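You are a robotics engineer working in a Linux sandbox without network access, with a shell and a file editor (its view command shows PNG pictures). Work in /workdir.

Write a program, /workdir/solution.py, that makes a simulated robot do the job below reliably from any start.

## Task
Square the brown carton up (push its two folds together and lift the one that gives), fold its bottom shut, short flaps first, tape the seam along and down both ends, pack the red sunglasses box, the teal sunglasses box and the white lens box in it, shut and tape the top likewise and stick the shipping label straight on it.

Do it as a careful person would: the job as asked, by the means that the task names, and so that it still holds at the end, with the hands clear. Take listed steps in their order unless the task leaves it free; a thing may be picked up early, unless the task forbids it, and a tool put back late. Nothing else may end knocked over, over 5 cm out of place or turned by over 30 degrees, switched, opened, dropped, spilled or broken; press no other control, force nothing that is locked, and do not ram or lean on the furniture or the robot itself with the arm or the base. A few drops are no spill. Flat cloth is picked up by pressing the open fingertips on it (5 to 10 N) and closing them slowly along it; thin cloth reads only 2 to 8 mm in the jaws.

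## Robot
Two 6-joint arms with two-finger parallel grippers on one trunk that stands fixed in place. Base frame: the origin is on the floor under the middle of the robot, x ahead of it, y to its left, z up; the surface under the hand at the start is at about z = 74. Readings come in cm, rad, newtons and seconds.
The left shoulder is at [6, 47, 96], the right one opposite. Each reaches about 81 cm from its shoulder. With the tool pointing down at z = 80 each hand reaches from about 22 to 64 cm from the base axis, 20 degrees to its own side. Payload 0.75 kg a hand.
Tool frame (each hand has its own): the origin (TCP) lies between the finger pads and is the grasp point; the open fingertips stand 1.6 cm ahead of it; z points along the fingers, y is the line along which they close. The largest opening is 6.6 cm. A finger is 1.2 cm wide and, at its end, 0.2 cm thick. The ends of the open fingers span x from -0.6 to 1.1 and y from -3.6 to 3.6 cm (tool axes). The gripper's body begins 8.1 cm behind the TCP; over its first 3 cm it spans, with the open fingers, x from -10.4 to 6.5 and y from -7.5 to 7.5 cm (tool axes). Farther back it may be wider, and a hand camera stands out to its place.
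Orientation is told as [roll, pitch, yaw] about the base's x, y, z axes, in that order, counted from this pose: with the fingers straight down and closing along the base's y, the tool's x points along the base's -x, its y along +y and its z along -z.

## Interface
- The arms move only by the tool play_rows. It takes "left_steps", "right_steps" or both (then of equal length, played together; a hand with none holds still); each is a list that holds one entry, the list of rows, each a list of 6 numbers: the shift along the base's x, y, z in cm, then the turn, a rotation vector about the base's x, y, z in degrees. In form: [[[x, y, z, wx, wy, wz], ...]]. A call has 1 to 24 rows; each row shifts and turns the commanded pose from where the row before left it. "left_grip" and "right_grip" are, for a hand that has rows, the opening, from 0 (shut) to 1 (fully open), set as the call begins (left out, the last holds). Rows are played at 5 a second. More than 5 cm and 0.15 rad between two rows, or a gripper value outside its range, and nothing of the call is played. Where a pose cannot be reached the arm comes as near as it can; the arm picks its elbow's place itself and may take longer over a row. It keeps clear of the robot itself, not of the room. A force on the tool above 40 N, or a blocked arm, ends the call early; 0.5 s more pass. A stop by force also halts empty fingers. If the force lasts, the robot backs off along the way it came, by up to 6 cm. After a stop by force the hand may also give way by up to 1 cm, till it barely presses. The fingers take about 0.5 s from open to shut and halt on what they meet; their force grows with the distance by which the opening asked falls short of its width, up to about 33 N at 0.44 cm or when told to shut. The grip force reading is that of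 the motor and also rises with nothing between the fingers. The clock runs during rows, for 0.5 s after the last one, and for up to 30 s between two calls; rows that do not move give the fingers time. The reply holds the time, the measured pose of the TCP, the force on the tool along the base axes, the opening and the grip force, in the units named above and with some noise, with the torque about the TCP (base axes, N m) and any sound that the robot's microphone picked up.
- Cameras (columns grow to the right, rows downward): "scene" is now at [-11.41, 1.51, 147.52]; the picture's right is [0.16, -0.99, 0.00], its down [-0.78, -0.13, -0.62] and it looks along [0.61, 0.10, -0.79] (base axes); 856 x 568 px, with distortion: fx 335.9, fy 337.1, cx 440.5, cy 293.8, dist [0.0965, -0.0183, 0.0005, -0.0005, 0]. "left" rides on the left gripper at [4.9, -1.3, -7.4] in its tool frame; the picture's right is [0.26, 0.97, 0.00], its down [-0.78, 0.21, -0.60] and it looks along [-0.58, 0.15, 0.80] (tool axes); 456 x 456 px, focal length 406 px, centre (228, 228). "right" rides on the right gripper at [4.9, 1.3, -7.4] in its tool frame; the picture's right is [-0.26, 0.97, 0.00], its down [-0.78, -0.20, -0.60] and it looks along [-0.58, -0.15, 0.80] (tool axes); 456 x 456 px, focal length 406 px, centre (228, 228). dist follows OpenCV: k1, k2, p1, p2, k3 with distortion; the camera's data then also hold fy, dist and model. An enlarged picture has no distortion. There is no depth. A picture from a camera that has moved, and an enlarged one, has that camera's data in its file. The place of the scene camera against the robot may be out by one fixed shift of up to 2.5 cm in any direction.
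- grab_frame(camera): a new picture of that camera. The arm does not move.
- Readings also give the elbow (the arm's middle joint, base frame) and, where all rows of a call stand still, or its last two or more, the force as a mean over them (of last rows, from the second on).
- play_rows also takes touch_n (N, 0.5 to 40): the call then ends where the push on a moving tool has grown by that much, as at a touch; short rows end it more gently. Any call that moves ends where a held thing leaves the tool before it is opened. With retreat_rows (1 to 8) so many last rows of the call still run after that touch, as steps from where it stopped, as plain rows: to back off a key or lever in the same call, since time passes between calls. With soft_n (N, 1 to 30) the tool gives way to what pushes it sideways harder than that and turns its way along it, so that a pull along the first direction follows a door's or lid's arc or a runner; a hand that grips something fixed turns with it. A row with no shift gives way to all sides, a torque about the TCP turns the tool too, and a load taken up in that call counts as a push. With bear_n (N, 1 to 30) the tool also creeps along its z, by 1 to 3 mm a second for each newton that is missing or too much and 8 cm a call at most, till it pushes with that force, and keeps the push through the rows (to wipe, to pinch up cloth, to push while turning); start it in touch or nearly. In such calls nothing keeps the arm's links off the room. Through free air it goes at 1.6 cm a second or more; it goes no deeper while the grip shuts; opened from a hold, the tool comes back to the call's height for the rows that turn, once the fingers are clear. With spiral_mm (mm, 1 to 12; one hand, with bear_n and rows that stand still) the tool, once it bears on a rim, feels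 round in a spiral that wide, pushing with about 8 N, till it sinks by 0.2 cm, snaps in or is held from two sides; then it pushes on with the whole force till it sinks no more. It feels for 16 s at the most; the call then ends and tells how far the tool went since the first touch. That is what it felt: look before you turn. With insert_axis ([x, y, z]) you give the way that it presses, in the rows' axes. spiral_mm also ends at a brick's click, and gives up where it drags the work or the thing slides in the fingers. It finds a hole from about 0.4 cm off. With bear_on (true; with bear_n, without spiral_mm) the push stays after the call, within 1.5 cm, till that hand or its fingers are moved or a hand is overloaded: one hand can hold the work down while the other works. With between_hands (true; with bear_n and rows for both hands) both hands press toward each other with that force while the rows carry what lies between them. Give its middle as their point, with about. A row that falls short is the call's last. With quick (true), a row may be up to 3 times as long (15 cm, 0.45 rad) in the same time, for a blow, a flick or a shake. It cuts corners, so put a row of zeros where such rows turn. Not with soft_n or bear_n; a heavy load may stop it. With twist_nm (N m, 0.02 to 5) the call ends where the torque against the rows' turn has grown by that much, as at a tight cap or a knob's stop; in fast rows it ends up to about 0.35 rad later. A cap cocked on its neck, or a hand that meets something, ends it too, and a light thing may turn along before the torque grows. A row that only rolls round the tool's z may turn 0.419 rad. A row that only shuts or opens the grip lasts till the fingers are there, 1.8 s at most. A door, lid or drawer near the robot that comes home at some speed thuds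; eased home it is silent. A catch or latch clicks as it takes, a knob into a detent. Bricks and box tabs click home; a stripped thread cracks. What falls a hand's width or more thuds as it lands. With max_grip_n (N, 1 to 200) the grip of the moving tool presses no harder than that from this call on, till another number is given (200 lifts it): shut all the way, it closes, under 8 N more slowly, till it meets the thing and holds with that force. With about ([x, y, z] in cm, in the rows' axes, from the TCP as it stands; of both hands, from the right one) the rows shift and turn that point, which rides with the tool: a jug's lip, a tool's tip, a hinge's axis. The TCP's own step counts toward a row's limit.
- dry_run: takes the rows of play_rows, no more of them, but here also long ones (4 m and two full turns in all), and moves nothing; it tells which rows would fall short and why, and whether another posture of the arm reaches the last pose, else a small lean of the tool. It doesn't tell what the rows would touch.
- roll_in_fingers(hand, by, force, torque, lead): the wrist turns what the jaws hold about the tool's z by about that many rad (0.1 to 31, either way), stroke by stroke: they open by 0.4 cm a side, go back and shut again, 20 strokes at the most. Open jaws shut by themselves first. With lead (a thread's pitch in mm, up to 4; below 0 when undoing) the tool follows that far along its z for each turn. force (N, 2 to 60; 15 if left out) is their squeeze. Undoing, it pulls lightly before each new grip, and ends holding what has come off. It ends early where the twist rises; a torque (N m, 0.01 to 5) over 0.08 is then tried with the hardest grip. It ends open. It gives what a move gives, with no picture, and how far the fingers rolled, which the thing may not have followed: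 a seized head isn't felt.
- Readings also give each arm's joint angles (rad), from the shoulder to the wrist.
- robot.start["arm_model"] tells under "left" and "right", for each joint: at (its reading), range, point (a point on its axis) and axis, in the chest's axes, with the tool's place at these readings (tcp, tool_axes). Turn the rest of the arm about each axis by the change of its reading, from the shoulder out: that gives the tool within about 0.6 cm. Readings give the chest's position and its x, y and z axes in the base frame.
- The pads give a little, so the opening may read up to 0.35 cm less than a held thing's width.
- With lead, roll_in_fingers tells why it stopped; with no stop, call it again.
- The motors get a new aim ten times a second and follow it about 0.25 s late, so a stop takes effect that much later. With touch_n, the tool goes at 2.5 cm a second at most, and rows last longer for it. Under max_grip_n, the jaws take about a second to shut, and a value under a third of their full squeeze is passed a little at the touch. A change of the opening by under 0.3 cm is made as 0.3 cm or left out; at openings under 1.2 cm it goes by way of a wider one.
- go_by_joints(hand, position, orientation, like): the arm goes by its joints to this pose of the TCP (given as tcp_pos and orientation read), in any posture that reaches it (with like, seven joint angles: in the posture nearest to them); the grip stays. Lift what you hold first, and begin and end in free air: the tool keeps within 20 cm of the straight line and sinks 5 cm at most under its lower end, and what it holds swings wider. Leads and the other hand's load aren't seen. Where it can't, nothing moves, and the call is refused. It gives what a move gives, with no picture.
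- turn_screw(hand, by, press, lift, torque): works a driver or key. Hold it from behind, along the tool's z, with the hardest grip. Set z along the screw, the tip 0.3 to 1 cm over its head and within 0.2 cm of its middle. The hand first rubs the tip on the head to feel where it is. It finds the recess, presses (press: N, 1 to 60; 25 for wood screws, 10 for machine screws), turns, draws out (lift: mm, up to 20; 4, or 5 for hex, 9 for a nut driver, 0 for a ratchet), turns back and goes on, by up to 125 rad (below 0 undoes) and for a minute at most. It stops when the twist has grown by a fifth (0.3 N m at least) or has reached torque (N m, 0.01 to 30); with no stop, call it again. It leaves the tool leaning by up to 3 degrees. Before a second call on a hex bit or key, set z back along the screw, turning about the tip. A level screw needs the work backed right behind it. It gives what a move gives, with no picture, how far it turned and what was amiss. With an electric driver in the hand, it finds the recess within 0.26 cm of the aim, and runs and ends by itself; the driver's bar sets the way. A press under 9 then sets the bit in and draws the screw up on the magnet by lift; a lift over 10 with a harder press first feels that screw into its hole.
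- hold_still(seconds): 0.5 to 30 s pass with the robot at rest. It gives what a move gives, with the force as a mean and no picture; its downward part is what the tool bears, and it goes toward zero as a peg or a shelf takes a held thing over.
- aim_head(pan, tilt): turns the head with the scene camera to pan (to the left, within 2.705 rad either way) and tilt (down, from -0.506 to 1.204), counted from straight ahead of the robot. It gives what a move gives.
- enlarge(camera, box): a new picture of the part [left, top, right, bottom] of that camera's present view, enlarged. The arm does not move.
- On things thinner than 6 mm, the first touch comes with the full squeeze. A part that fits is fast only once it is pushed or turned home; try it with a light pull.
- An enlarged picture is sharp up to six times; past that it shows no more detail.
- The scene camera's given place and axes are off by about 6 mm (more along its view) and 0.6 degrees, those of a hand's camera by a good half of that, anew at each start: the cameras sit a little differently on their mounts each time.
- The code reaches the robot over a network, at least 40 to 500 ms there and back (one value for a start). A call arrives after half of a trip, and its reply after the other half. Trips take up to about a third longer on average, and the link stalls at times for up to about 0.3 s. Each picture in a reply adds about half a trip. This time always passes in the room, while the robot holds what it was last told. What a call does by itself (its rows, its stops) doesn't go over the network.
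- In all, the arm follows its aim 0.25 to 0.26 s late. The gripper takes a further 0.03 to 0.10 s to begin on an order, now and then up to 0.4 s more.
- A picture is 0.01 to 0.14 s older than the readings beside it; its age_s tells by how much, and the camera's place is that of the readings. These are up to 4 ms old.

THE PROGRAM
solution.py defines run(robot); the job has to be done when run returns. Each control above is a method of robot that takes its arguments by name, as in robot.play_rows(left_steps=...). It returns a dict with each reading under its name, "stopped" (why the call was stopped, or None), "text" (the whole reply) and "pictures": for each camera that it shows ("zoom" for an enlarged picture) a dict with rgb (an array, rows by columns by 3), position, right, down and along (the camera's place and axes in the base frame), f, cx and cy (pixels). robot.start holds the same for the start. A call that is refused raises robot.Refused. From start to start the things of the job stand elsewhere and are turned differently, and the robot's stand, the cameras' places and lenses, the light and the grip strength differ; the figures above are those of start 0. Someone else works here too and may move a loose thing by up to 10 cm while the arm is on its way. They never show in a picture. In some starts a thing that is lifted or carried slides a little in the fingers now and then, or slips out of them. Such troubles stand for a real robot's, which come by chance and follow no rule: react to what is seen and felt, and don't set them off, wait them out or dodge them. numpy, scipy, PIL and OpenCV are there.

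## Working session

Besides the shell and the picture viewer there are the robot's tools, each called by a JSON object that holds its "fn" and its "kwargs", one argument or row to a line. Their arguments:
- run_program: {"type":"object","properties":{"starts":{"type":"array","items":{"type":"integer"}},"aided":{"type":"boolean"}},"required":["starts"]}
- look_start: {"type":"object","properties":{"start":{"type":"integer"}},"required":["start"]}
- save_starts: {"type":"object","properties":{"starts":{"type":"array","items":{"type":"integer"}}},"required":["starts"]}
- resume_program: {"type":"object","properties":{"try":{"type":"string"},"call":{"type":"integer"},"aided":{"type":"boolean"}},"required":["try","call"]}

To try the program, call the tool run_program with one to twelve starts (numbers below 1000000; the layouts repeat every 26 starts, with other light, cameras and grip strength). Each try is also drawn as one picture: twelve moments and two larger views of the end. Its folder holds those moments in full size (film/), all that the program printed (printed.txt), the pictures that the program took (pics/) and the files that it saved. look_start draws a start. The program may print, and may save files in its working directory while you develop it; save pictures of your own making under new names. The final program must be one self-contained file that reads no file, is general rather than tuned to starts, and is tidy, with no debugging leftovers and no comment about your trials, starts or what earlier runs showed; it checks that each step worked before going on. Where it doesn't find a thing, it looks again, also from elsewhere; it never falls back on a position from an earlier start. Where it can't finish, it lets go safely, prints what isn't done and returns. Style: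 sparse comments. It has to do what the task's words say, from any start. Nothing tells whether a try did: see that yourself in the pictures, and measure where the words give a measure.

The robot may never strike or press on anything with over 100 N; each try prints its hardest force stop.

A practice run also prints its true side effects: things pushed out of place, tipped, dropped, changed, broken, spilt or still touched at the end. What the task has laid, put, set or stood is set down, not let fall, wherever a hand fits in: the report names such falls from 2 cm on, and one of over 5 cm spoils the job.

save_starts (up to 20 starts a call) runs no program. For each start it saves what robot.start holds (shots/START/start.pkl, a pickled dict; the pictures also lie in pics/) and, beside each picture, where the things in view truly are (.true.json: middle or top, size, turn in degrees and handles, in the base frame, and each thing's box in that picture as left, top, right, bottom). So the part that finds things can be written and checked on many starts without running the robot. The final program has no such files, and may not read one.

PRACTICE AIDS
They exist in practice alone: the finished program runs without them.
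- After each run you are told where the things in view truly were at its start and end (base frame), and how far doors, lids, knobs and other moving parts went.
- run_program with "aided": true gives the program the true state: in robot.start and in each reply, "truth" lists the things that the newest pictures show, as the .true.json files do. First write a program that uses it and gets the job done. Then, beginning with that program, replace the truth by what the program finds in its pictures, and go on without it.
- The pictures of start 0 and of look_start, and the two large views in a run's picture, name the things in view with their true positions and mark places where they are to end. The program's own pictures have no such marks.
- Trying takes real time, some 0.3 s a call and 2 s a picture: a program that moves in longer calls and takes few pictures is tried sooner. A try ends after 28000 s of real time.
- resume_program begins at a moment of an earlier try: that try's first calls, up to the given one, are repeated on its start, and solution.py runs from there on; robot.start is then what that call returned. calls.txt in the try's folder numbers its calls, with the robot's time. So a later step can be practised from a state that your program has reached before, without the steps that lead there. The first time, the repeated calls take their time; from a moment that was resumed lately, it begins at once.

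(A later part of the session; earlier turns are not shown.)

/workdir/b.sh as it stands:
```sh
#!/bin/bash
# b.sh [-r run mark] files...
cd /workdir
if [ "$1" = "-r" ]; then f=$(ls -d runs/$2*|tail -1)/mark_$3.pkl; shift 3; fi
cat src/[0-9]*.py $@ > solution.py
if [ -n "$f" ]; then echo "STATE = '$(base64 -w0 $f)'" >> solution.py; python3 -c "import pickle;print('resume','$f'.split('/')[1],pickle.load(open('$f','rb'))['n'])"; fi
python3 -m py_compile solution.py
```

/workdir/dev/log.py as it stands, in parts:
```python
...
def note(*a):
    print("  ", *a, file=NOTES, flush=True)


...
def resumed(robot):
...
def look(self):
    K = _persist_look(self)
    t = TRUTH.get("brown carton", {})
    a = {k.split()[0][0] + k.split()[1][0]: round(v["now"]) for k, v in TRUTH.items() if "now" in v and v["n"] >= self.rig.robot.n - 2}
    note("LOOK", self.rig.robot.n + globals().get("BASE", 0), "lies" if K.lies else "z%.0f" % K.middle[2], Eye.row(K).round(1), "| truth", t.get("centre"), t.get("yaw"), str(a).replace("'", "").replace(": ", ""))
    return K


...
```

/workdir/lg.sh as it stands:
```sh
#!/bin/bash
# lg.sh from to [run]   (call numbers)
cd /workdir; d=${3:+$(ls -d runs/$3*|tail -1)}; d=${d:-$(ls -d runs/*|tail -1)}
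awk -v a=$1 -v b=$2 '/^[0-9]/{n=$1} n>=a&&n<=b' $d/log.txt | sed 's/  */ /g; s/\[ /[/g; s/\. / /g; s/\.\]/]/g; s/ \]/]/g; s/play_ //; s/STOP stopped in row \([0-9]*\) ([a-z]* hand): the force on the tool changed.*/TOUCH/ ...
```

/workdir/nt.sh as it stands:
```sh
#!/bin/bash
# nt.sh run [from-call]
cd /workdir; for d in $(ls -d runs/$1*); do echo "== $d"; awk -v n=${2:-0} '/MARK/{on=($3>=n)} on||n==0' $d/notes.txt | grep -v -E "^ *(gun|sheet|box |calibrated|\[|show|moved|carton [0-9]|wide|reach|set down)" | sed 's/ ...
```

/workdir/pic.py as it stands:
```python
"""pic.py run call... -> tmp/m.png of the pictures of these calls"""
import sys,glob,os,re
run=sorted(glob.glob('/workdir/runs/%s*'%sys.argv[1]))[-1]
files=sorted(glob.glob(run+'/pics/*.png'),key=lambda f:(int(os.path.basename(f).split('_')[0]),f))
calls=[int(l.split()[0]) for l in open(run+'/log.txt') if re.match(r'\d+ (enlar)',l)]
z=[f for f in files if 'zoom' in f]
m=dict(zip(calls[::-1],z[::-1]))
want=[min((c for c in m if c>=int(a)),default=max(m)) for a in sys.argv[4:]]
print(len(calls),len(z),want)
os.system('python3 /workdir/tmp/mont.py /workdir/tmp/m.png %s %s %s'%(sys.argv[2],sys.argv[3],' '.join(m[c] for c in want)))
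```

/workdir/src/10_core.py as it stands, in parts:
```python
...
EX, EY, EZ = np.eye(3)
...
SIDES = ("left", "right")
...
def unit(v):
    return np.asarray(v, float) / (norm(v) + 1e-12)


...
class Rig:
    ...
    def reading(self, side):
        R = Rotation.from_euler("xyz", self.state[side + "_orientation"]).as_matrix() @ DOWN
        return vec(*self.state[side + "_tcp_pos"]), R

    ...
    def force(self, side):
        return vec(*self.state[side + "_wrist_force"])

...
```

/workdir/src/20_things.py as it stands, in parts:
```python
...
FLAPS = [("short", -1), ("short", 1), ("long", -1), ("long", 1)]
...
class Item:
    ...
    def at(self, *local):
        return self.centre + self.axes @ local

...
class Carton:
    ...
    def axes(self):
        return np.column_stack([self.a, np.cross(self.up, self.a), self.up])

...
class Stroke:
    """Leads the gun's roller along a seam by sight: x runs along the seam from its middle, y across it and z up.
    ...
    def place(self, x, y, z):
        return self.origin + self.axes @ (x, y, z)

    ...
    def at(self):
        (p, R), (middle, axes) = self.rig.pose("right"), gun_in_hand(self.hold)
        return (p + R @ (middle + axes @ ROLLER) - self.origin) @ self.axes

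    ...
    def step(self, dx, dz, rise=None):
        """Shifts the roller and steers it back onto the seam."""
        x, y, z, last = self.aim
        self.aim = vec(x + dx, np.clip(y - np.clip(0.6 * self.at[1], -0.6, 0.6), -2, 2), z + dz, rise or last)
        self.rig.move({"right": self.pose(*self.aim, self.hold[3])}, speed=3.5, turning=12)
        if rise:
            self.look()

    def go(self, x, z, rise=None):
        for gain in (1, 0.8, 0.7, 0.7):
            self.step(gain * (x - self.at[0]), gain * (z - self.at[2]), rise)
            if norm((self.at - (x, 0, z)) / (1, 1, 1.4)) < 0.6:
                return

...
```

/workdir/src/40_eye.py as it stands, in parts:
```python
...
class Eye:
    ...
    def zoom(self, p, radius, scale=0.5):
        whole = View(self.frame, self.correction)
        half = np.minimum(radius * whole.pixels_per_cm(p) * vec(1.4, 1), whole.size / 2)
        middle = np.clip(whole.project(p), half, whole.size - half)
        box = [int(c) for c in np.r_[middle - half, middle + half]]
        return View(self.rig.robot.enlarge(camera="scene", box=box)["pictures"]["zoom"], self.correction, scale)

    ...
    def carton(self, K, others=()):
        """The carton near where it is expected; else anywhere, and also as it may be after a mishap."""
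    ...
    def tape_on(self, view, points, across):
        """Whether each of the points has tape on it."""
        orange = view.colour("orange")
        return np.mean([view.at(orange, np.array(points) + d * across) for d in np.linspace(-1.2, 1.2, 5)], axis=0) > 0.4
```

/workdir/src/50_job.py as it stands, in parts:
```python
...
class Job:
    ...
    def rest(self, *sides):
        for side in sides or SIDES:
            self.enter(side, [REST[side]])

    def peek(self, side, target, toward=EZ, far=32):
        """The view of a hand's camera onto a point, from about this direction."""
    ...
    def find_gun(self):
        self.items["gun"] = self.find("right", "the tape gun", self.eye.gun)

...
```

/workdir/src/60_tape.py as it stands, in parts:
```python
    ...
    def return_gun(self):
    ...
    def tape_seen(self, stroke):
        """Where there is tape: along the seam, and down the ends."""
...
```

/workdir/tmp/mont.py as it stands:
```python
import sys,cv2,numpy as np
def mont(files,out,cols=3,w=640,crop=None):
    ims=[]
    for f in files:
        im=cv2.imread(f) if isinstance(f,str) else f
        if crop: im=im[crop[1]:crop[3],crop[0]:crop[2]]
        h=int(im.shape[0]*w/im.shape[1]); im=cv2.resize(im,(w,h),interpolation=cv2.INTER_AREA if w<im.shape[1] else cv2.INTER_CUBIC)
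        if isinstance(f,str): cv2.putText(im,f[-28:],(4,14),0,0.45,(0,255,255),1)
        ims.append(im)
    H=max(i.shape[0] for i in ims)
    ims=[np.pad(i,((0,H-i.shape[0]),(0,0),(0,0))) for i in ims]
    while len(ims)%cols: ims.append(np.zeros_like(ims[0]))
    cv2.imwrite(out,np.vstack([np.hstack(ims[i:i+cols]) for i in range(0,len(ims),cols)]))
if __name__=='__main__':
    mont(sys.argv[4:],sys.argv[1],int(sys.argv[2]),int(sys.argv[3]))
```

View /workdir/tmp/m.png

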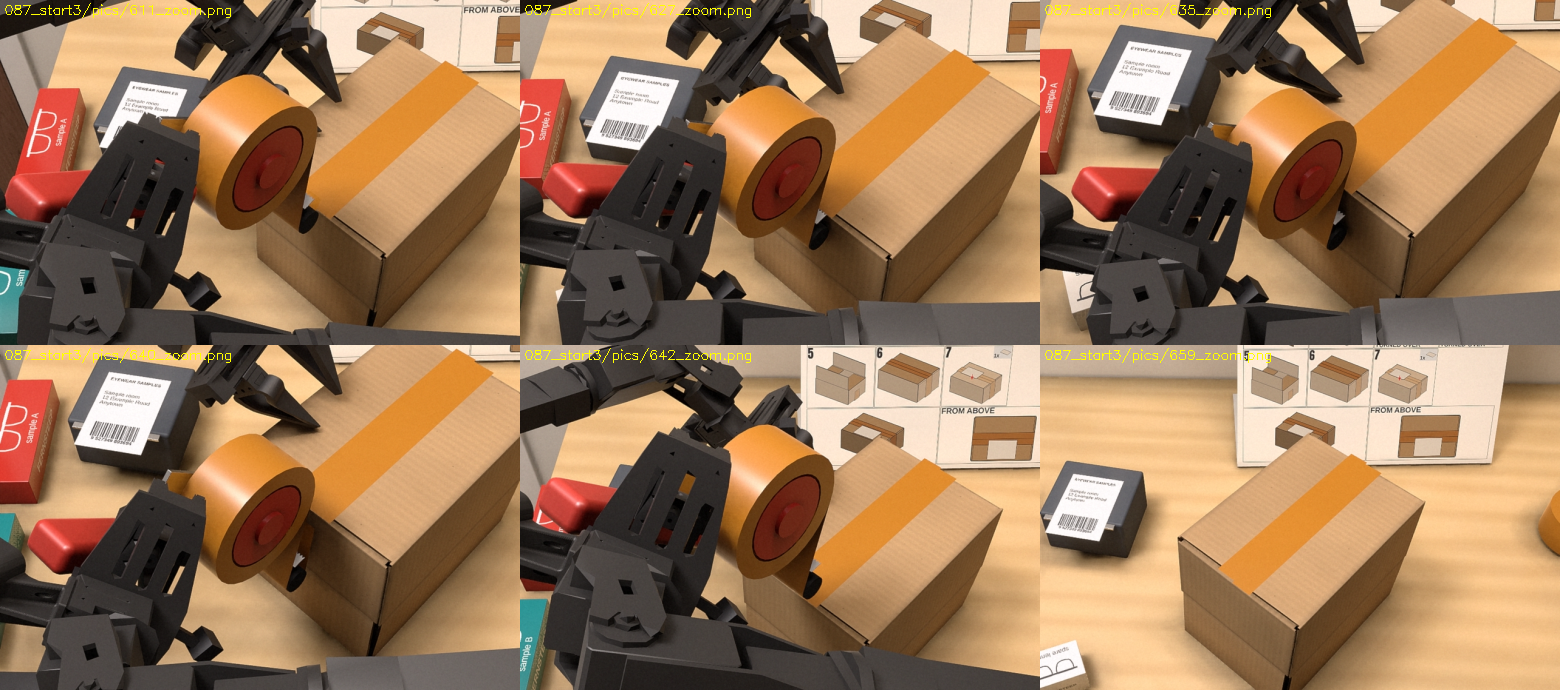

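```bash
cd /workdir && for r in 058 060 061; do d=$(ls -d runs/$r*); echo "== $d"; grep -n -A16 'top = at\[2\]' $d/solution.py | cut -c1-170| head -24; done; cat runs/061*/notes.txt 2>/dev/null | tail -20 | cut -c1-160; tail -45 runs/061*/log.txt | grep -v "^[0-9]* enlar" | cut -c1-170 | head -40
```

```text
== runs/058_start1
1067:        top = at[2]
1068-        note("top", at, stroke.aim)
1069-        self.eye.roller(stroke.place(*stroke.read()))
1070-        for x, rise in ((-7, 92), (-3, 85), (0, 76), (3, 66), (6, 55), (8.5, 44), (10, 35)):
1071-            at = stroke.step(x - at[0], min(0.0, top - at[2] + 0.2) + np.clip(top - 0.8 - stroke.aim[2], -0.8, 0), rise)
1072-            note("along", at, stroke.aim, self.rig.force("right"))
1073-            if x == -3:
1074-                self.hold_beside(stroke)
1075-                self.align(stroke)
1076-                self.eye.show("half", stroke.origin, 20)
1077-                top = stroke.read()[2]
1078:        top = at[2]
1079-        while at[2] > top - 0.55 and at[0] < end + 2:
1080-            at = stroke.step(0.5, rise=33)
1081-            note("edge", at, stroke.aim)
1082-        self.eye.roller(stroke.place(*stroke.read()))
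1083-        stroke.step(-0.3, -1.0)
1084-        at = stroke.step(-1.7, -1.2)
1085-        for _ in range(8):
1086-            note("down", at, stroke.aim)
1087-            if at[2] < top - 6.7:
1088-                break
1089-            at = stroke.step(0, -1.2)
1090-        self.eye.roller(stroke.place(*stroke.read()))
== runs/060_start1
1086:        top = at[2]
1087-        while at[2] > top - 0.55 and at[0] < stroke.END + 3:
1088-            at = stroke.step(0.6, rise=33)
1089-        note("edge", at, stroke.aim)
1090-        stroke.step(1.5, -2.0)
1091-        stroke.press(-1)
1092-        stroke.climb(top - 1.8)
1093-        stroke.climb(top - 7.8)
1094-        self.eye.show("down", stroke.origin, 20)
1095-        stroke.step(1.2, rise=58)
1096-        stroke.step(5)
1097-        stroke.step(2, 9)
1098-
1099-    # ------------------------------------------------------------ turning the carton over
1100-
1101-    def tip_over(self):
1102-        """Lifts the carton between two fingertips, off its middle, so that it swings onto its side."""
== runs/061_start1
1084:        top = at[2]
1085-        while at[2] > top - 0.55 and at[0] < stroke.END + 3:
1086-            at = stroke.step(0.6, rise=33)
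1087-        note("edge", at, stroke.aim)
1088-        stroke.step(1.5, -2.0)
1089-        stroke.press(-1)
1090-        stroke.climb(top - 1.9, -1)
1091-        stroke.climb(top - 7.5, -1)
1092-        self.eye.show("down", stroke.origin, 20)
1093-        stroke.step(1.2, rise=58)
1094-        stroke.step(5)
1095-        stroke.step(2, 9)
1096-
1097-    # ------------------------------------------------------------ turning the carton over
1098-
1099-    def tip_over(self):
1100-        """Lifts the carton between two fingertips, off its middle, so that it swings onto its side."""
51 play_  R d[ 0.6 -0.4  0. ] tip[20.8 10.2 99.8] F[-1.  8. -4.] g2.2 
52 play_  R d[ 0.6 -0.4  0. ] tip[21.  10.  99.8] F[-3. 10. -4.] g2.2 
53 play_  R d[ 0.6 -0.4  0. ] tip[ 21.2   9.7 100.1] F[-4. 10. -2.] g2.2 
54 play_  R d[ 0.5 -0.4  0. ] tip[ 21.8   9.3 100.1] F[-4. 11. -2.] g2.2 
55 play_  R d[ 0.5 -0.4  0. ] tip[ 22.    9.  100.2] F[-5. 10. -3.] g2.2 
56 play_  R d[ 0.5 -0.4  0. ] tip[ 22.4   8.5 100.2] F[-5. 10. -3.] g2.3 
57 play_  R d[ 0.6 -0.4  0. ] tip[ 22.6   8.3 100.4] F[-7. 11. -2.] g2.3 
58 play_  R d[-0.3  0.3  1.5] tip[ 22.8   8.4 101.5] F[-2. -0. -7.] g2.3 
59 play_  R d[-0.  -0.1  1.4] tip[ 22.9   8.4 102.4] F[-3.  2. -7.] g2.3 
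60 play_  R d[-0.  -0.1  0.8] tip[ 22.9   8.4 103.2] F[-3.  2. -8.] g2.3 
61 play_  R d[-0.  -0.1  0.5] tip[ 22.9   8.5 103.7] F[-2.  2. -8.] g2.3 
62 play_  R d[-0.  -0.  -1.5] tip[ 22.8   8.4 103. ] F[-5. 13. -3.] g2.3 
63 play_  R d[ 0.  -0.  -1.5] tip[ 22.7   8.2 101.9] F[-7. 10. -1.] g2.3 
64 play_  R d[ 0.   0.  -1.5] tip[ 22.7   8.1 100.8] F[-7. 10. -1.] g2.3 
65 play_  R d[ 0.   0.1 -1.5] tip[ 22.7   8.1 100. ] F[-5.  7. -1.] g2.3 
66 play_  R d[-0.  0. -1.] tip[22.7  8.  99.5] F[-5.  5. -1.] g2.3 
67 play_  R d[-0.  -0.  -0.7] tip[22.8  8.  99.1] F[-6.  6. -0.] g2.3 
68 play_  R d[-0.  -0.  -0.5] tip[22.8  7.9 98.6] F[-6.  6.  1.] g2.3 
69 play_  R d[ 0.  -0.  -0.5] tip[22.7  7.9 98.2] F[-6.  6. -0.] g2.3 
70 grab_ {'camera': 'scene'} 
72 play_  R d[ 4.2 -3.6  4.5] tip[ 26.    5.3 100.4] F[-7. 10. -1.] g2.3 
73 play_  R d[-3.7  3.4  0. ] tip[ 24.2   7.3 101.7] F[-1. -6. -5.] g2.3 
74 play_  R d[-1.5  1.3  9. ] tip[ 22.8   9.  110.5] F[ 1. -7. -8.] g2.3 
MARK laid
75 play_  L d[0. 0. 5.] tip[40.  -1.  94.9] F[-1.  1. -1.] g3.9 
76 play_  L d[-13.4  52.2   9.6] tip[ 27.3  51.9 106.2] F[3. 1. 2.] g3.9 
77 play_  R d[ -0.8 -28.4   1.8] tip[ 21.9 -19.3 112.9] F[-0.  4. -2.] g2.3 
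78 play_  R d[ 15.6 -21.7   0. ] tip[ 37.3 -42.  112.8] F[-1. -1. -6.] g2.3 
79 play_  R d[ 2.2 12.4 -2.7] tip[ 39.3 -29.  109.7] F[-2. -1. -4.] g2.2 
80 play_  R d[1.8 9.2 9.2] tip[ 41.6 -18.7 119.5] F[-0.  1. -4.] g2.2 
81 play_  R d[ 10.3 -27.1   2.7] tip[ 52.5 -46.7 122.4] F[-2.  1. -6.] g2.2 
82 play_  R d[ -6.1 -11.  -28.1] tip[ 45.4 -57.9  94.6] F[ 0. -1. -2.] g2.2 
83 play_  R d[-2.7  1.2 -4.6] tip[ 42.6 -56.7  90. ] F[ 1. -1. -4.] g2.2 
84 play_  R d[ 0.  0. -9.] tip[ 42.7 -56.7  81.1] F[ 1.  0. -3.] g2.2 
85 play_  R d[ 0.  0. -6.] tip[ 42.5 -56.7  75.1] F[-2.  0.  1.] g2.2 
87 play_ {'right_grip': 0.7} R d[0. 0. 0.] tip[ 42.4 -56.5  75.1] F[-1.  0.  1.] g4.6 
88 play_  R d[ 0.  0. 10.] tip[ 42.1 -56.4  83.9] F[ 0. -0. -2.] g4.6 
89 play_  L d[0. 0. 0.] tip[ 27.   51.9 106.3] F[ 1.  0. -0.] g3.9 
90 play_  R d[-15.1   4.6  22.2] tip[ 27.  -52.1 106.2] F[ 1. -0. -2.] g4.6 
91 play_  R d[-0.  0.  0.] tip[ 26.9 -52.1 106.3] F[-0. -1. -2.] g4.6 
```

```bash
cd /workdir && python3 -c "
import cv2,numpy as np
a=[cv2.imread('runs/087_start3/pics/%d_zoom.png'%n)[y:y+260,x:x+260] for n,x,y in ((627,370,270),(635,370,250),(640,370,230))]
a=[cv2.resize(np.clip(i.astype(float)*1.5,0,255).astype(np.uint8),None,fx=2,fy=2,interpolation=cv2.INTER_CUBIC) for i in a]
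cv2.imwrite('tmp/m.png',np.hstack(a))"
```

```text
(no output)
```

View /workdir/tmp/m.png

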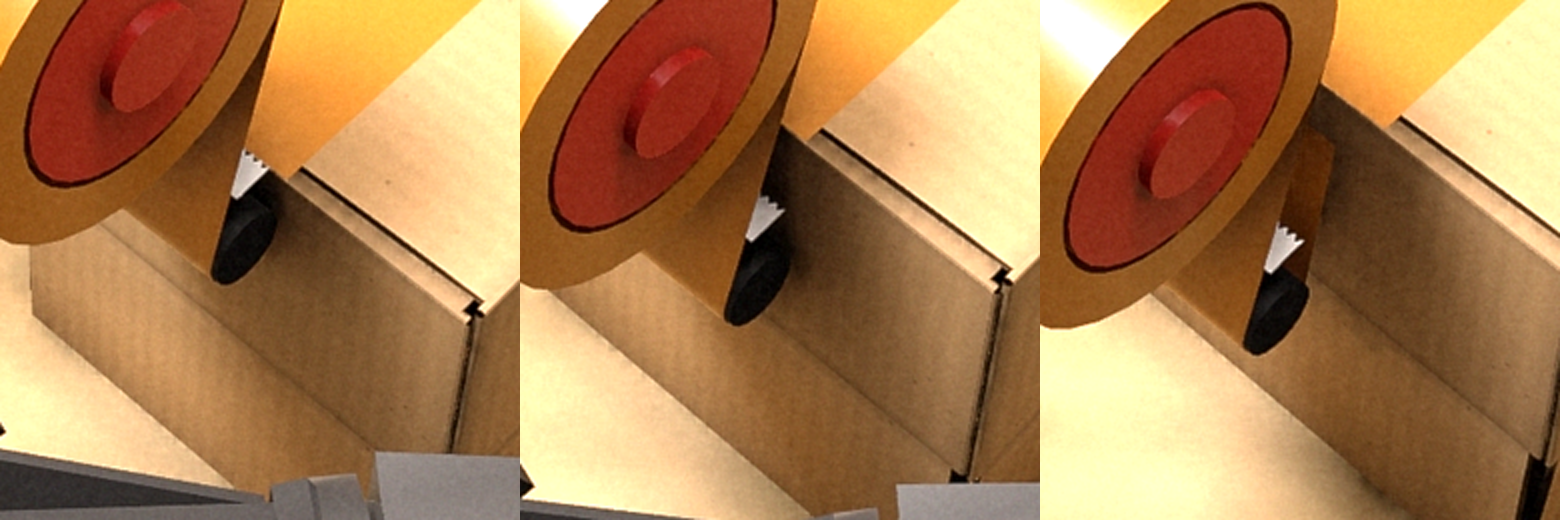

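```bash
cd /workdir && ls runs/087_start3/film runs/087_start3/*.pkl; cat > dev/y.py <<'E'
def run(robot):
    j=resumed(robot); r=j.rig
    r.order={s:r.reading(s) for s in SIDES}; j.find_gun(); j.carton.flaps=dict.fromkeys(FLAPS,90.0)
    K=j.look(); s=Stroke(j.eye,K); way=s.axes[:,0]
    v=j.peek("right", s.place(-12.4, 0, -2), unit(EZ - way), 24)
    note(j.eye.tape_on(v,[s.place(-12.4,0,-z) for z in (1,3,5)],s.axes[:,1]))
    j.rest()
E
./b.sh -r 083_start3 461 dev/log.py dev/y.py; tail -1 runs/087_start3/calls.txt
```

```text
runs/087_start3/mark_462.pkl

runs/087_start3/film:
00_1003s.png
01_1004s.png
02_1004s.png
03_1007s.png
04_1007s.png
05_1060s.png
06_1060s.png
07_1119s.png
08_1119s.png
09_1183s.png
10_1183s.png
11_1222s.png
resume 083_start3 461
597 1222.1 s enlarge
```

{"fn": "resume_program", "kwargs": {
  "try": "087_start3",
  "call": 597
}}

```text
start 3: the program ran to its end; ended at 1247 s after 14 calls; force stops 2, the hardest at 48 N; side effects: none; picture: runs/088_start3/film.png
truly, at the start (base frame, cm): brown carton middle [36.1, -19.7, 74.2], turned -96.0 degrees; red sunglasses box middle [41.6, 1.4, 76.1], turned -11.0 degrees; brown carton inside top [31.7, -19.2, 82.8], turned -96.0 degrees; teal sunglasses box middle [32.8, 22.2, 76.1], turned 84.0 degrees; white lens box middle [60.5, -5.2, 76.0], turned 81.0 degrees; shipping label middle [50.1, 18.3, 81.5], turned -101.0 degrees; brown carton left wall middle [36.5, -16.2, 74.9], turned to 2.0 degrees (shut 90.0, open 0.0); brown carton left top flap middle [45.4, -17.2, 74.9], turned to 0.0 degrees (shut 90.0, open 0.0); brown carton left bottom flap middle [27.6, -15.2, 74.9], turned to 0.0 degrees (shut 90.0, open 0.0); brown carton front top flap middle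 [45.4, -20.7, 74.2], turned to 0.0 degrees (shut 90.0, open 0.0); brown carton front bottom flap middle [26.8, -18.6, 74.2], turned to 0.0 degrees (shut 90.0, open 0.0); brown carton back wall middle [34.2, -36.6, 75.2], turned to 178.0 degrees (shut 90.0, open 0.0); brown carton back top flap middle [43.6, -37.6, 75.2], turned to 0.0 degrees (shut 90.0, open 0.0); brown carton back bottom flap middle [24.9, -35.5, 75.2], turned to 0.0 degrees (shut 90.0, open 0.0); label feeder middle [52.7, 17.8, 77.7], turned -101.0 degrees; carton leaflet middle [76.3, -23.7, 87.3], turned -88.0 degrees
truly, at the end (base frame, cm): brown carton middle [29.6, -15.5, 87.6], turned -44.0 degrees; red sunglasses box middle [50.4, 31.3, 76.1], turned 2.0 degrees; teal sunglasses box middle [30.2, 31.2, 76.1], turned 2.0 degrees; white lens box middle [27.0, 19.6, 76.0], turned 112.0 degrees; shipping label middle [50.1, 18.3, 81.5], turned -101.0 degrees; red tape gun middle [50.4, -53.9, 76.9], turned -5.0 degrees; brown carton front bottom flap middle [31.9, -13.0, 95.3], turned to 52.9 degrees (shut 90.0, open 0.0); brown carton right bottom flap middle [41.4, -14.7, 92.4], turned to 88.4 degrees (shut 90.0, open 0.0)
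truly, parts that move: brown carton left wall turns from 90 (shut) to 0 (open) degrees: 2 at the start, 2 to 89.3 on the way, 88.8 at the end; brown carton left top flap turns from 90 (shut) to 0 (open) degrees: 0 at the start, -1.1 to 0 on the way, -1.1 at the end; brown carton left bottom flap turns from 90 (shut) to 0 (open) degrees: 0 at the start, 0 to 90 on the way, 88.4 at the end; brown carton front top flap turns from 90 (shut) to 0 (open) degrees: 0 at the start, 0 to 2 on the way, 0.7 at the end; brown carton front bottom flap turns from 90 (shut) to 0 (open) degrees: 0 at the start, 0 to 89.9 on the way, 52.9 at the end; brown carton back wall turns from 90 (shut) to 0 (open) degrees: 178 at the start, 90.7 to 178 on the way, 91.2 at the end; brown carton back top flap turns from 90 (shut) to 0 (open) degrees: 0 at the start, -0.1 to 2.2 on the way, 1.2 at the end; brown carton back bottom flap turns from 90 (shut) to 0 (open) degrees: 0 at the start, 0 to 90.3 on the way, 53.3 at the end
```

```bash
cd /workdir && ./nt.sh 088 | cut -c1-200; f=$(ls runs/088*/pics/*right.png | tail -1); cp $f tmp/m.png; echo $f
```

```text
== runs/088_start3
 LOOK 468 z88 [35.5 -9.4 -44.7 88.2 84.9 88.7 51.7 54.8] | truth None None {}
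 plan right 2.0 
runs/088_start3/pics/671_right.png
```

```bash
cd /workdir && cat > dev/x.py <<'E'
def wall(self, way, z, give=0.07, deep=2):
    gap, up = self.rig.gap("right"), np.sign(z - self.at[2])
    for _ in range(16):
        if self.rig.gap("right") < gap + give and abs(self.at[0]) > self.END - deep:
            self.step(0.5 * way, 0)
    x = self.at[0]; tell(self)
    for _ in range(12):
        if up * (z - self.at[2]) > 0.2:
            self.step(0.5 * (x - self.at[0]), up * np.clip(0.7 * abs(z - self.at[2]), 0.6, 1.5))
    tell(self)
def tell(self):
    if self.at[0]>0:
        a=self.at; h=self.hold; self.look(); note("W",self.rig.robot.n,a.round(1),"seen",self.at.round(1),h.round(1),self.hold.round(1),(self.rig.force("right")@self.axes).round(),self.rig.gap("right")); self.hold=h
def trials(self, way, z):
    if way>0: return wall(self,way,z)
    e=self.END
    for rise,give,deep in ((28,0.07,2),(24,0.18,3.2),(33,0.18,3.2)):
        self.go(e+1.5,2,rise); self.go(e+1.5,0,rise)
        wall(self,way,z,give,deep)
        self.step(2.5+deep-2,0); self.eye.zoom(self.place(13,0,-3),10); self.step(0,9); self.step(-9,9,60)
        v=self.eye.zoom(self.place(13,0,-3),12); got=self.eye.tape_on(v,[self.place(12.4,0,-z) for z in (1,3,5)],self.axes[:,1]); note("TRIAL",rise,give,self.rig.robot.n,got)
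        self.go(e+1.5,4,39)
        if got.all(): break
Stroke.wall=trials
_lay=Job.lay_tape
def lay(self,s):
    _lay(self,s); self.return_gun(); K=self.look(); s=Stroke(self.eye,K); self.tape_seen(s)
    v=self.peek("right", s.place(-12.4, 0, -2), unit(EZ - s.axes[:,0]), 24)
    note(self.eye.tape_on(v,[s.place(-12.4,0,-z) for z in (1,3,5)],s.axes[:,1]))
    raise SystemExit
Job.lay_tape=lay
TROUBLES=0
E
./b.sh -r 083_start3 461 dev/log.py dev/x.py
```

```text
resume 083_start3 461
```

{"fn": "resume_program", "kwargs": {
  "try": "083_start3",
  "call": 461
}}

```text
start 3: the program ran to its end; ended at 1296 s after 241 calls; force stops 0; side effects: parcel back bottom is still touched; parcel gun is still touched; white lens box was let fall 3 cm into its place; picture: runs/089_start3/film.png
truly, at the start (base frame, cm): brown carton middle [36.1, -19.7, 74.2], turned -96.0 degrees; red sunglasses box middle [41.6, 1.4, 76.1], turned -11.0 degrees; brown carton inside top [31.7, -19.2, 82.8], turned -96.0 degrees; teal sunglasses box middle [32.8, 22.2, 76.1], turned 84.0 degrees; white lens box middle [60.5, -5.2, 76.0], turned 81.0 degrees; shipping label middle [50.1, 18.3, 81.5], turned -101.0 degrees; brown carton left wall middle [36.5, -16.2, 74.9], turned to 2.0 degrees (shut 90.0, open 0.0); brown carton left top flap middle [45.4, -17.2, 74.9], turned to 0.0 degrees (shut 90.0, open 0.0); brown carton left bottom flap middle [27.6, -15.2, 74.9], turned to 0.0 degrees (shut 90.0, open 0.0); brown carton front top flap middle [45.4, -20.7, 74.2], turned to 0.0 degrees (shut 90.0, open 0.0); brown carton front bottom flap middle [26.8, -18.6, 74.2], turned to 0.0 degrees (shut 90.0, open 0.0); brown carton back wall middle [34.2,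 -36.6, 75.2], turned to 178.0 degrees (shut 90.0, open 0.0); brown carton back top flap middle [43.6, -37.6, 75.2], turned to 0.0 degrees (shut 90.0, open 0.0); brown carton back bottom flap middle [24.9, -35.5, 75.2], turned to 0.0 degrees (shut 90.0, open 0.0); label feeder middle [52.7, 17.8, 77.7], turned -101.0 degrees; carton leaflet middle [76.3, -23.7, 87.3], turned -88.0 degrees
truly, at the end (base frame, cm): brown carton middle [36.0, -18.7, 87.6], turned -32.0 degrees; red sunglasses box middle [50.4, 31.3, 76.1], turned 2.0 degrees; brown carton inside top [40.6, -11.4, 92.1], turned -32.0 degrees; teal sunglasses box middle [30.2, 31.2, 76.1], turned 2.0 degrees; white lens box middle [27.0, 19.6, 76.0], turned 112.0 degrees; shipping label middle [50.1, 18.3, 81.5], turned -101.0 degrees; brown carton back bottom flap middle [43.3, -7.9, 92.7], turned to 90.3 degrees (shut 90.0, open 0.0); red tape gun middle [21.2, 4.8, 101.2], turned -41.0 degrees; brown carton left bottom flap middle [34.1, -7.4, 92.3], turned to 90.0 degrees (shut 90.0, open 0.0); brown carton back wall middle [45.6, -4.2, 87.6], turned to 91.2 degrees (shut 90.0, open 0.0); brown carton left wall middle [30.5, -5.0, 87.6], turned to 88.8 degrees (shut 90.0, open 0.0); brown carton front bottom flap middle [38.3, -15.1, 92.7], turned to 89.8 degrees (shut 90.0, open 0.0); brown carton right bottom flap middle [47.5, -15.6, 92.3], turned to 90.0 degrees (shut 90.0, open 0.0); brown carton left top flap middle [30.4, -4.9, 78.7], turned to -1.1 degrees (shut 90.0, open 0.0); brown carton right wall middle [51.1, -18.0, 87.6], turned to 88.8 degrees (shut 90.0, open 0.0); brown carton front top flap middle [36.1, -18.6, 78.3], turned to 1.5 degrees (shut 90.0, open 0.0)
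truly, parts that move: brown carton left wall turns from 90 (shut) to 0 (open) degrees: 2 at the start, 2 to 89.2 on the way, 88.8 at the end; brown carton left top flap turns from 90 (shut) to 0 (open) degrees: 0 at the start, -1.1 to 0 on the way, -1.1 at the end; brown carton left bottom flap turns from 90 (shut) to 0 (open) degrees: 0 at the start, 0 to 90 on the way, 90 at the end; brown carton front top flap turns from 90 (shut) to 0 (open) degrees: 0 at the start, 0 to 2 on the way, 1.5 at the end; brown carton front bottom flap turns from 90 (shut) to 0 (open) degrees: 0 at the start, 0 to 90.1 on the way, 89.8 at the end; brown carton back wall turns from 90 (shut) to 0 (open) degrees: 178 at the start, 90.8 to 178 on the way, 91.2 at the end; brown carton back top flap turns from 90 (shut) to 0 (open) degrees: 0 at the start, -3.2 to 2.2 on the way, -3.2 at the end; brown carton back bottom flap turns from 90 (shut) to 0 (open) degrees: 0 at the start, 0 to 90.3 on the way, 90.3 at the end
tape: stopped in row 1 (right hand): the arm was blocked; the commanded pose is now the measured one
FAILED tape the bottom stopped in row 1 (right hand): the arm was blocked; the commanded pose is now the measured one
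cpu 28
```

```bash
cd /workdir && ./nt.sh 089 | cut -c1-200; cat runs/089*/printed.txt | tail
```

```text
== runs/089_start3
@462 LOOK 465 z88 [38.1 -10.2 -42.6 89.5 85.9 86.8 52.6 55.6] | truth None None {}
 tape [0 0 0 0 0 0 0 0 0 0 0 0 0 0]
 plan right 1.29 
 gap gun 2.18
 plan left 2.0 
 plan left 2.0 
 W 120 [12.5 -0 -0.1] seen [13.1 -0.3 -0.8] [-1 -0.8 -0.4 -0.3] [-1 -0.6 -0.5 -3] [13 -5 -0] 2.26
 W 126 [11.6 0.4 -5.4] seen [12.1 -0.1 -6.1] [-1 -0.8 -0.4 -0.3] [-1.1 -0.5 -0.1 -2.8] [-3 4 -3] 2.29
 TRIAL 28 0.07 133 [True True False]
 W 175 [12.1 -0.2 0.2] seen [12.1 -0.2 0.1] [-1.4 -0.6 1.2 -2.3] [-1.5 -0.6 1.2 -2.5] [-1 2 -5] 2.21
 W 181 [12.3 -0 -6.4] seen [12.3 -0 -6.5] [-1.4 -0.6 1.2 -2.3] [-1.5 -0.6 0.9 -2.5] [8 -6 -6] 2.21
 TRIAL 24 0.18 188 [True True False]
 W 230 [11.5 -0.1 0.5] seen [11.6 -0 0.6] [-1.5 -0.5 0.4 -2.2] [-1.4 -0.5 0.1 -2.2] [7 -6 -3] 2.21
 TROUBLE 241 stopped in row 1 (right hand): the arm was blocked; the commanded pose is now the measured one
tape: stopped in row 1 (right hand): the arm was blocked; the commanded pose is now the measured one
FAILED tape the bottom stopped in row 1 (right hand): the arm was blocked; the commanded pose is now the measured one
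cpu 28
```

```bash
cd /workdir && python3 pic.py 089 3 520 120 126 128 133 188 230; ./lg.sh 62 130 089 | grep -v enlar | cut -c1-90 | awk 'NR<12 || NR>22'; ./lg.sh 232 241 089
```

```text
64 65 [120, 126, 128, 133, 188, 230]
63 L d[-1.5 1.3 4] tip[32.2 -3 92.8] F[4 -6 2] g3.0 
64 L d[-0 -0 2.5] tip[31.7 -2.7 93.8] F[0 0 -2] g3.0 
65 L d[-0 -0 2.5] tip[31.6 -2.8 96.4] F[-0 -0 -2] g3.0 
66 {left_grip: 0.61} L d[0 -0 0] tip[31.6 -2.8 96.6] F[1 -3 -2] g4.0 
67 L d[1.4 3.4 2.1] tip[32.5 0.2 98.8] F[1 -1 -2] g4.0 
68 L d[0.6 2.8 8.2] tip[33.2 2.3 107.8] F[3 -4 1] g4.0 
69 L d[7.3 -5.4 -11.4] tip[39.9 -2.8 97.9] F[-4 4 -1] g4.0 
70 L d[0.1 -0.1 -6.5] tip[39.7 -3.2 93.9] F[-2 5 20] g4.1 
71 R d[-1.6 1.7 0] tip[39.9 -8.2 113.3] F[-2 -3 -2] g2.2 
73 R d[-2.1 2.1 -0] tip[37.8 -6.1 113.3] F[-1 -3 -2] g2.2 
75 R d[-2.6 2.2 0] tip[35.2 -3.9 113.4] F[-0 -4 -2] g2.2 
97 R d[-0.2 0.5 -1.3] tip[17.4 11.6 105.5] F[-0 -3 -4] g2.2 
99 R d[-0 0.1 -0.6] tip[17.3 11.6 105.3] F[1 3 -2] g2.2 
101 R d[-0.2 0.1 -0.1] tip[17.1 11.7 105.4] F[1 -5 -5] g2.2 
103 R d[-0.1 -0.1 -0.1] tip[17 11.7 105.1] F[0 2 -3] g2.2 
105 R d[0.3 0 0.1] tip[17.1 11.8 105.4] F[-1 -4 -3] g2.2 
106 R d[0.3 0 0.1] tip[17.4 11.7 105.4] F[-0 1 -3] g2.2 
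107 R d[0.3 0 0.1] tip[17.7 11.7 105.4] F[0 -3 -4] g2.2 
108 R d[0.3 0 0.1] tip[17.9 11.7 105.4] F[0 -2 -4] g2.2 
109 R d[0.3 0 0.1] tip[18.2 11.7 105.3] F[1 -3 -5] g2.2 
110 R d[0.3 0 0.1] tip[18.5 11.7 105.4] F[0 -4 -4] g2.2 
111 R d[0.2 -0 0.1] tip[18.8 11.7 105.6] F[-0 -4 -5] g2.2 
112 R d[0.1 -0 0.2] tip[18.9 11.8 105.5] F[-0 3 -4] g2.2 
113 R d[0.1 -0 0.2] tip[18.9 11.8 105.4] F[-1 0 -5] g2.2 
114 R d[0.1 -0 0.2] tip[19.1 11.8 105.6] F[0 -3 -4] g2.2 
115 R d[0.1 -0.1 0.2] tip[19.2 11.8 105.3] F[-1 5 -4] g2.2 
116 R d[0.1 -0.6 -0] tip[19.1 11.4 104.3] F[-4 12 -3] g2.2 
117 R d[0.3 -0.4 -0] tip[19.1 11 104.7] F[-4 12 -2] g2.2 
118 R d[0.3 -0.4 -0] tip[19.1 10.7 104.9] F[-5 13 -0] g2.2 
119 R d[0.4 -0.3 -0] tip[19.1 10.5 105] F[-6 12 -0] g2.3 
121 R d[-0 0 -1.5] tip[19 10.6 104.8] F[-8 16 6] g2.2 
122 R d[-0.1 -0.1 -1.5] tip[18.5 10.5 103.9] F[-11 17 9] g2.2 
123 R d[-0 -0.1 -1.5] tip[18.2 10.4 103.4] F[-12 17 13] g2.2 
124 R d[-0 -0.2 -1.5] tip[19.6 9.4 101] F[-3 3 -1] g2.3 
125 R d[-0.2 0.5 -0.8] tip[19.7 9.7 99.8] F[-0 -5 -3] g2.3 
127 R d[-1.7 1.8 0] tip[18.6 11.3 99.7] F[-0 -7 -4] g2.3 
129 R d[0.2 -0.9 8.8] tip[18.6 10.9 107.6] F[1 -5 -5] g2.3 
130 R d[9.6 -7.9 11.1] tip[27.8 4.1 117] F[0 2 -4] g2.3 
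232 R d[0 -0.1 -1.5] tip[19.7 9.7 105.9] F[-7 12 7] g2.2 
233 R d[0 -0.2 -1.5] tip[19.1 9.8 105.2] F[-11 14 11] g2.2 
234 R d[0.2 -0.4 -1.5] tip[18.8 9.4 104.5] F[-14 16 13] g2.3 
235 R d[0.2 -0.3 -1.5] tip[18.8 9.3 103.4] F[-11 18 14] g2.4 
236 R d[0 -0.3 -1.5] tip[18.8 8.9 101.9] F[-12 16 13] g2.6 
237 R d[-0 -0 -1.2] tip[18.8 8.8 101.1] F[-14 16 16] g2.8 
238 R d[-0.1 0.1 -0.8] tip[18.8 8.8 101.1] F[-13 13 17] g2.8 
239 R d[-0.2 0.1 -0.8] tip[18.8 9 100.7] F[-14 12 19] g2.8 
240 R d[-0.2 0 -0.6] tip[18.7 9 100.4] F[-15 11 22] g2.8 
241 R d[-0.2 0 -0.6] tip[18.5 9 100.2] F[0 -0 1] g2.8 STOP stopped in row 1 (right hand): the arm was blocked
```

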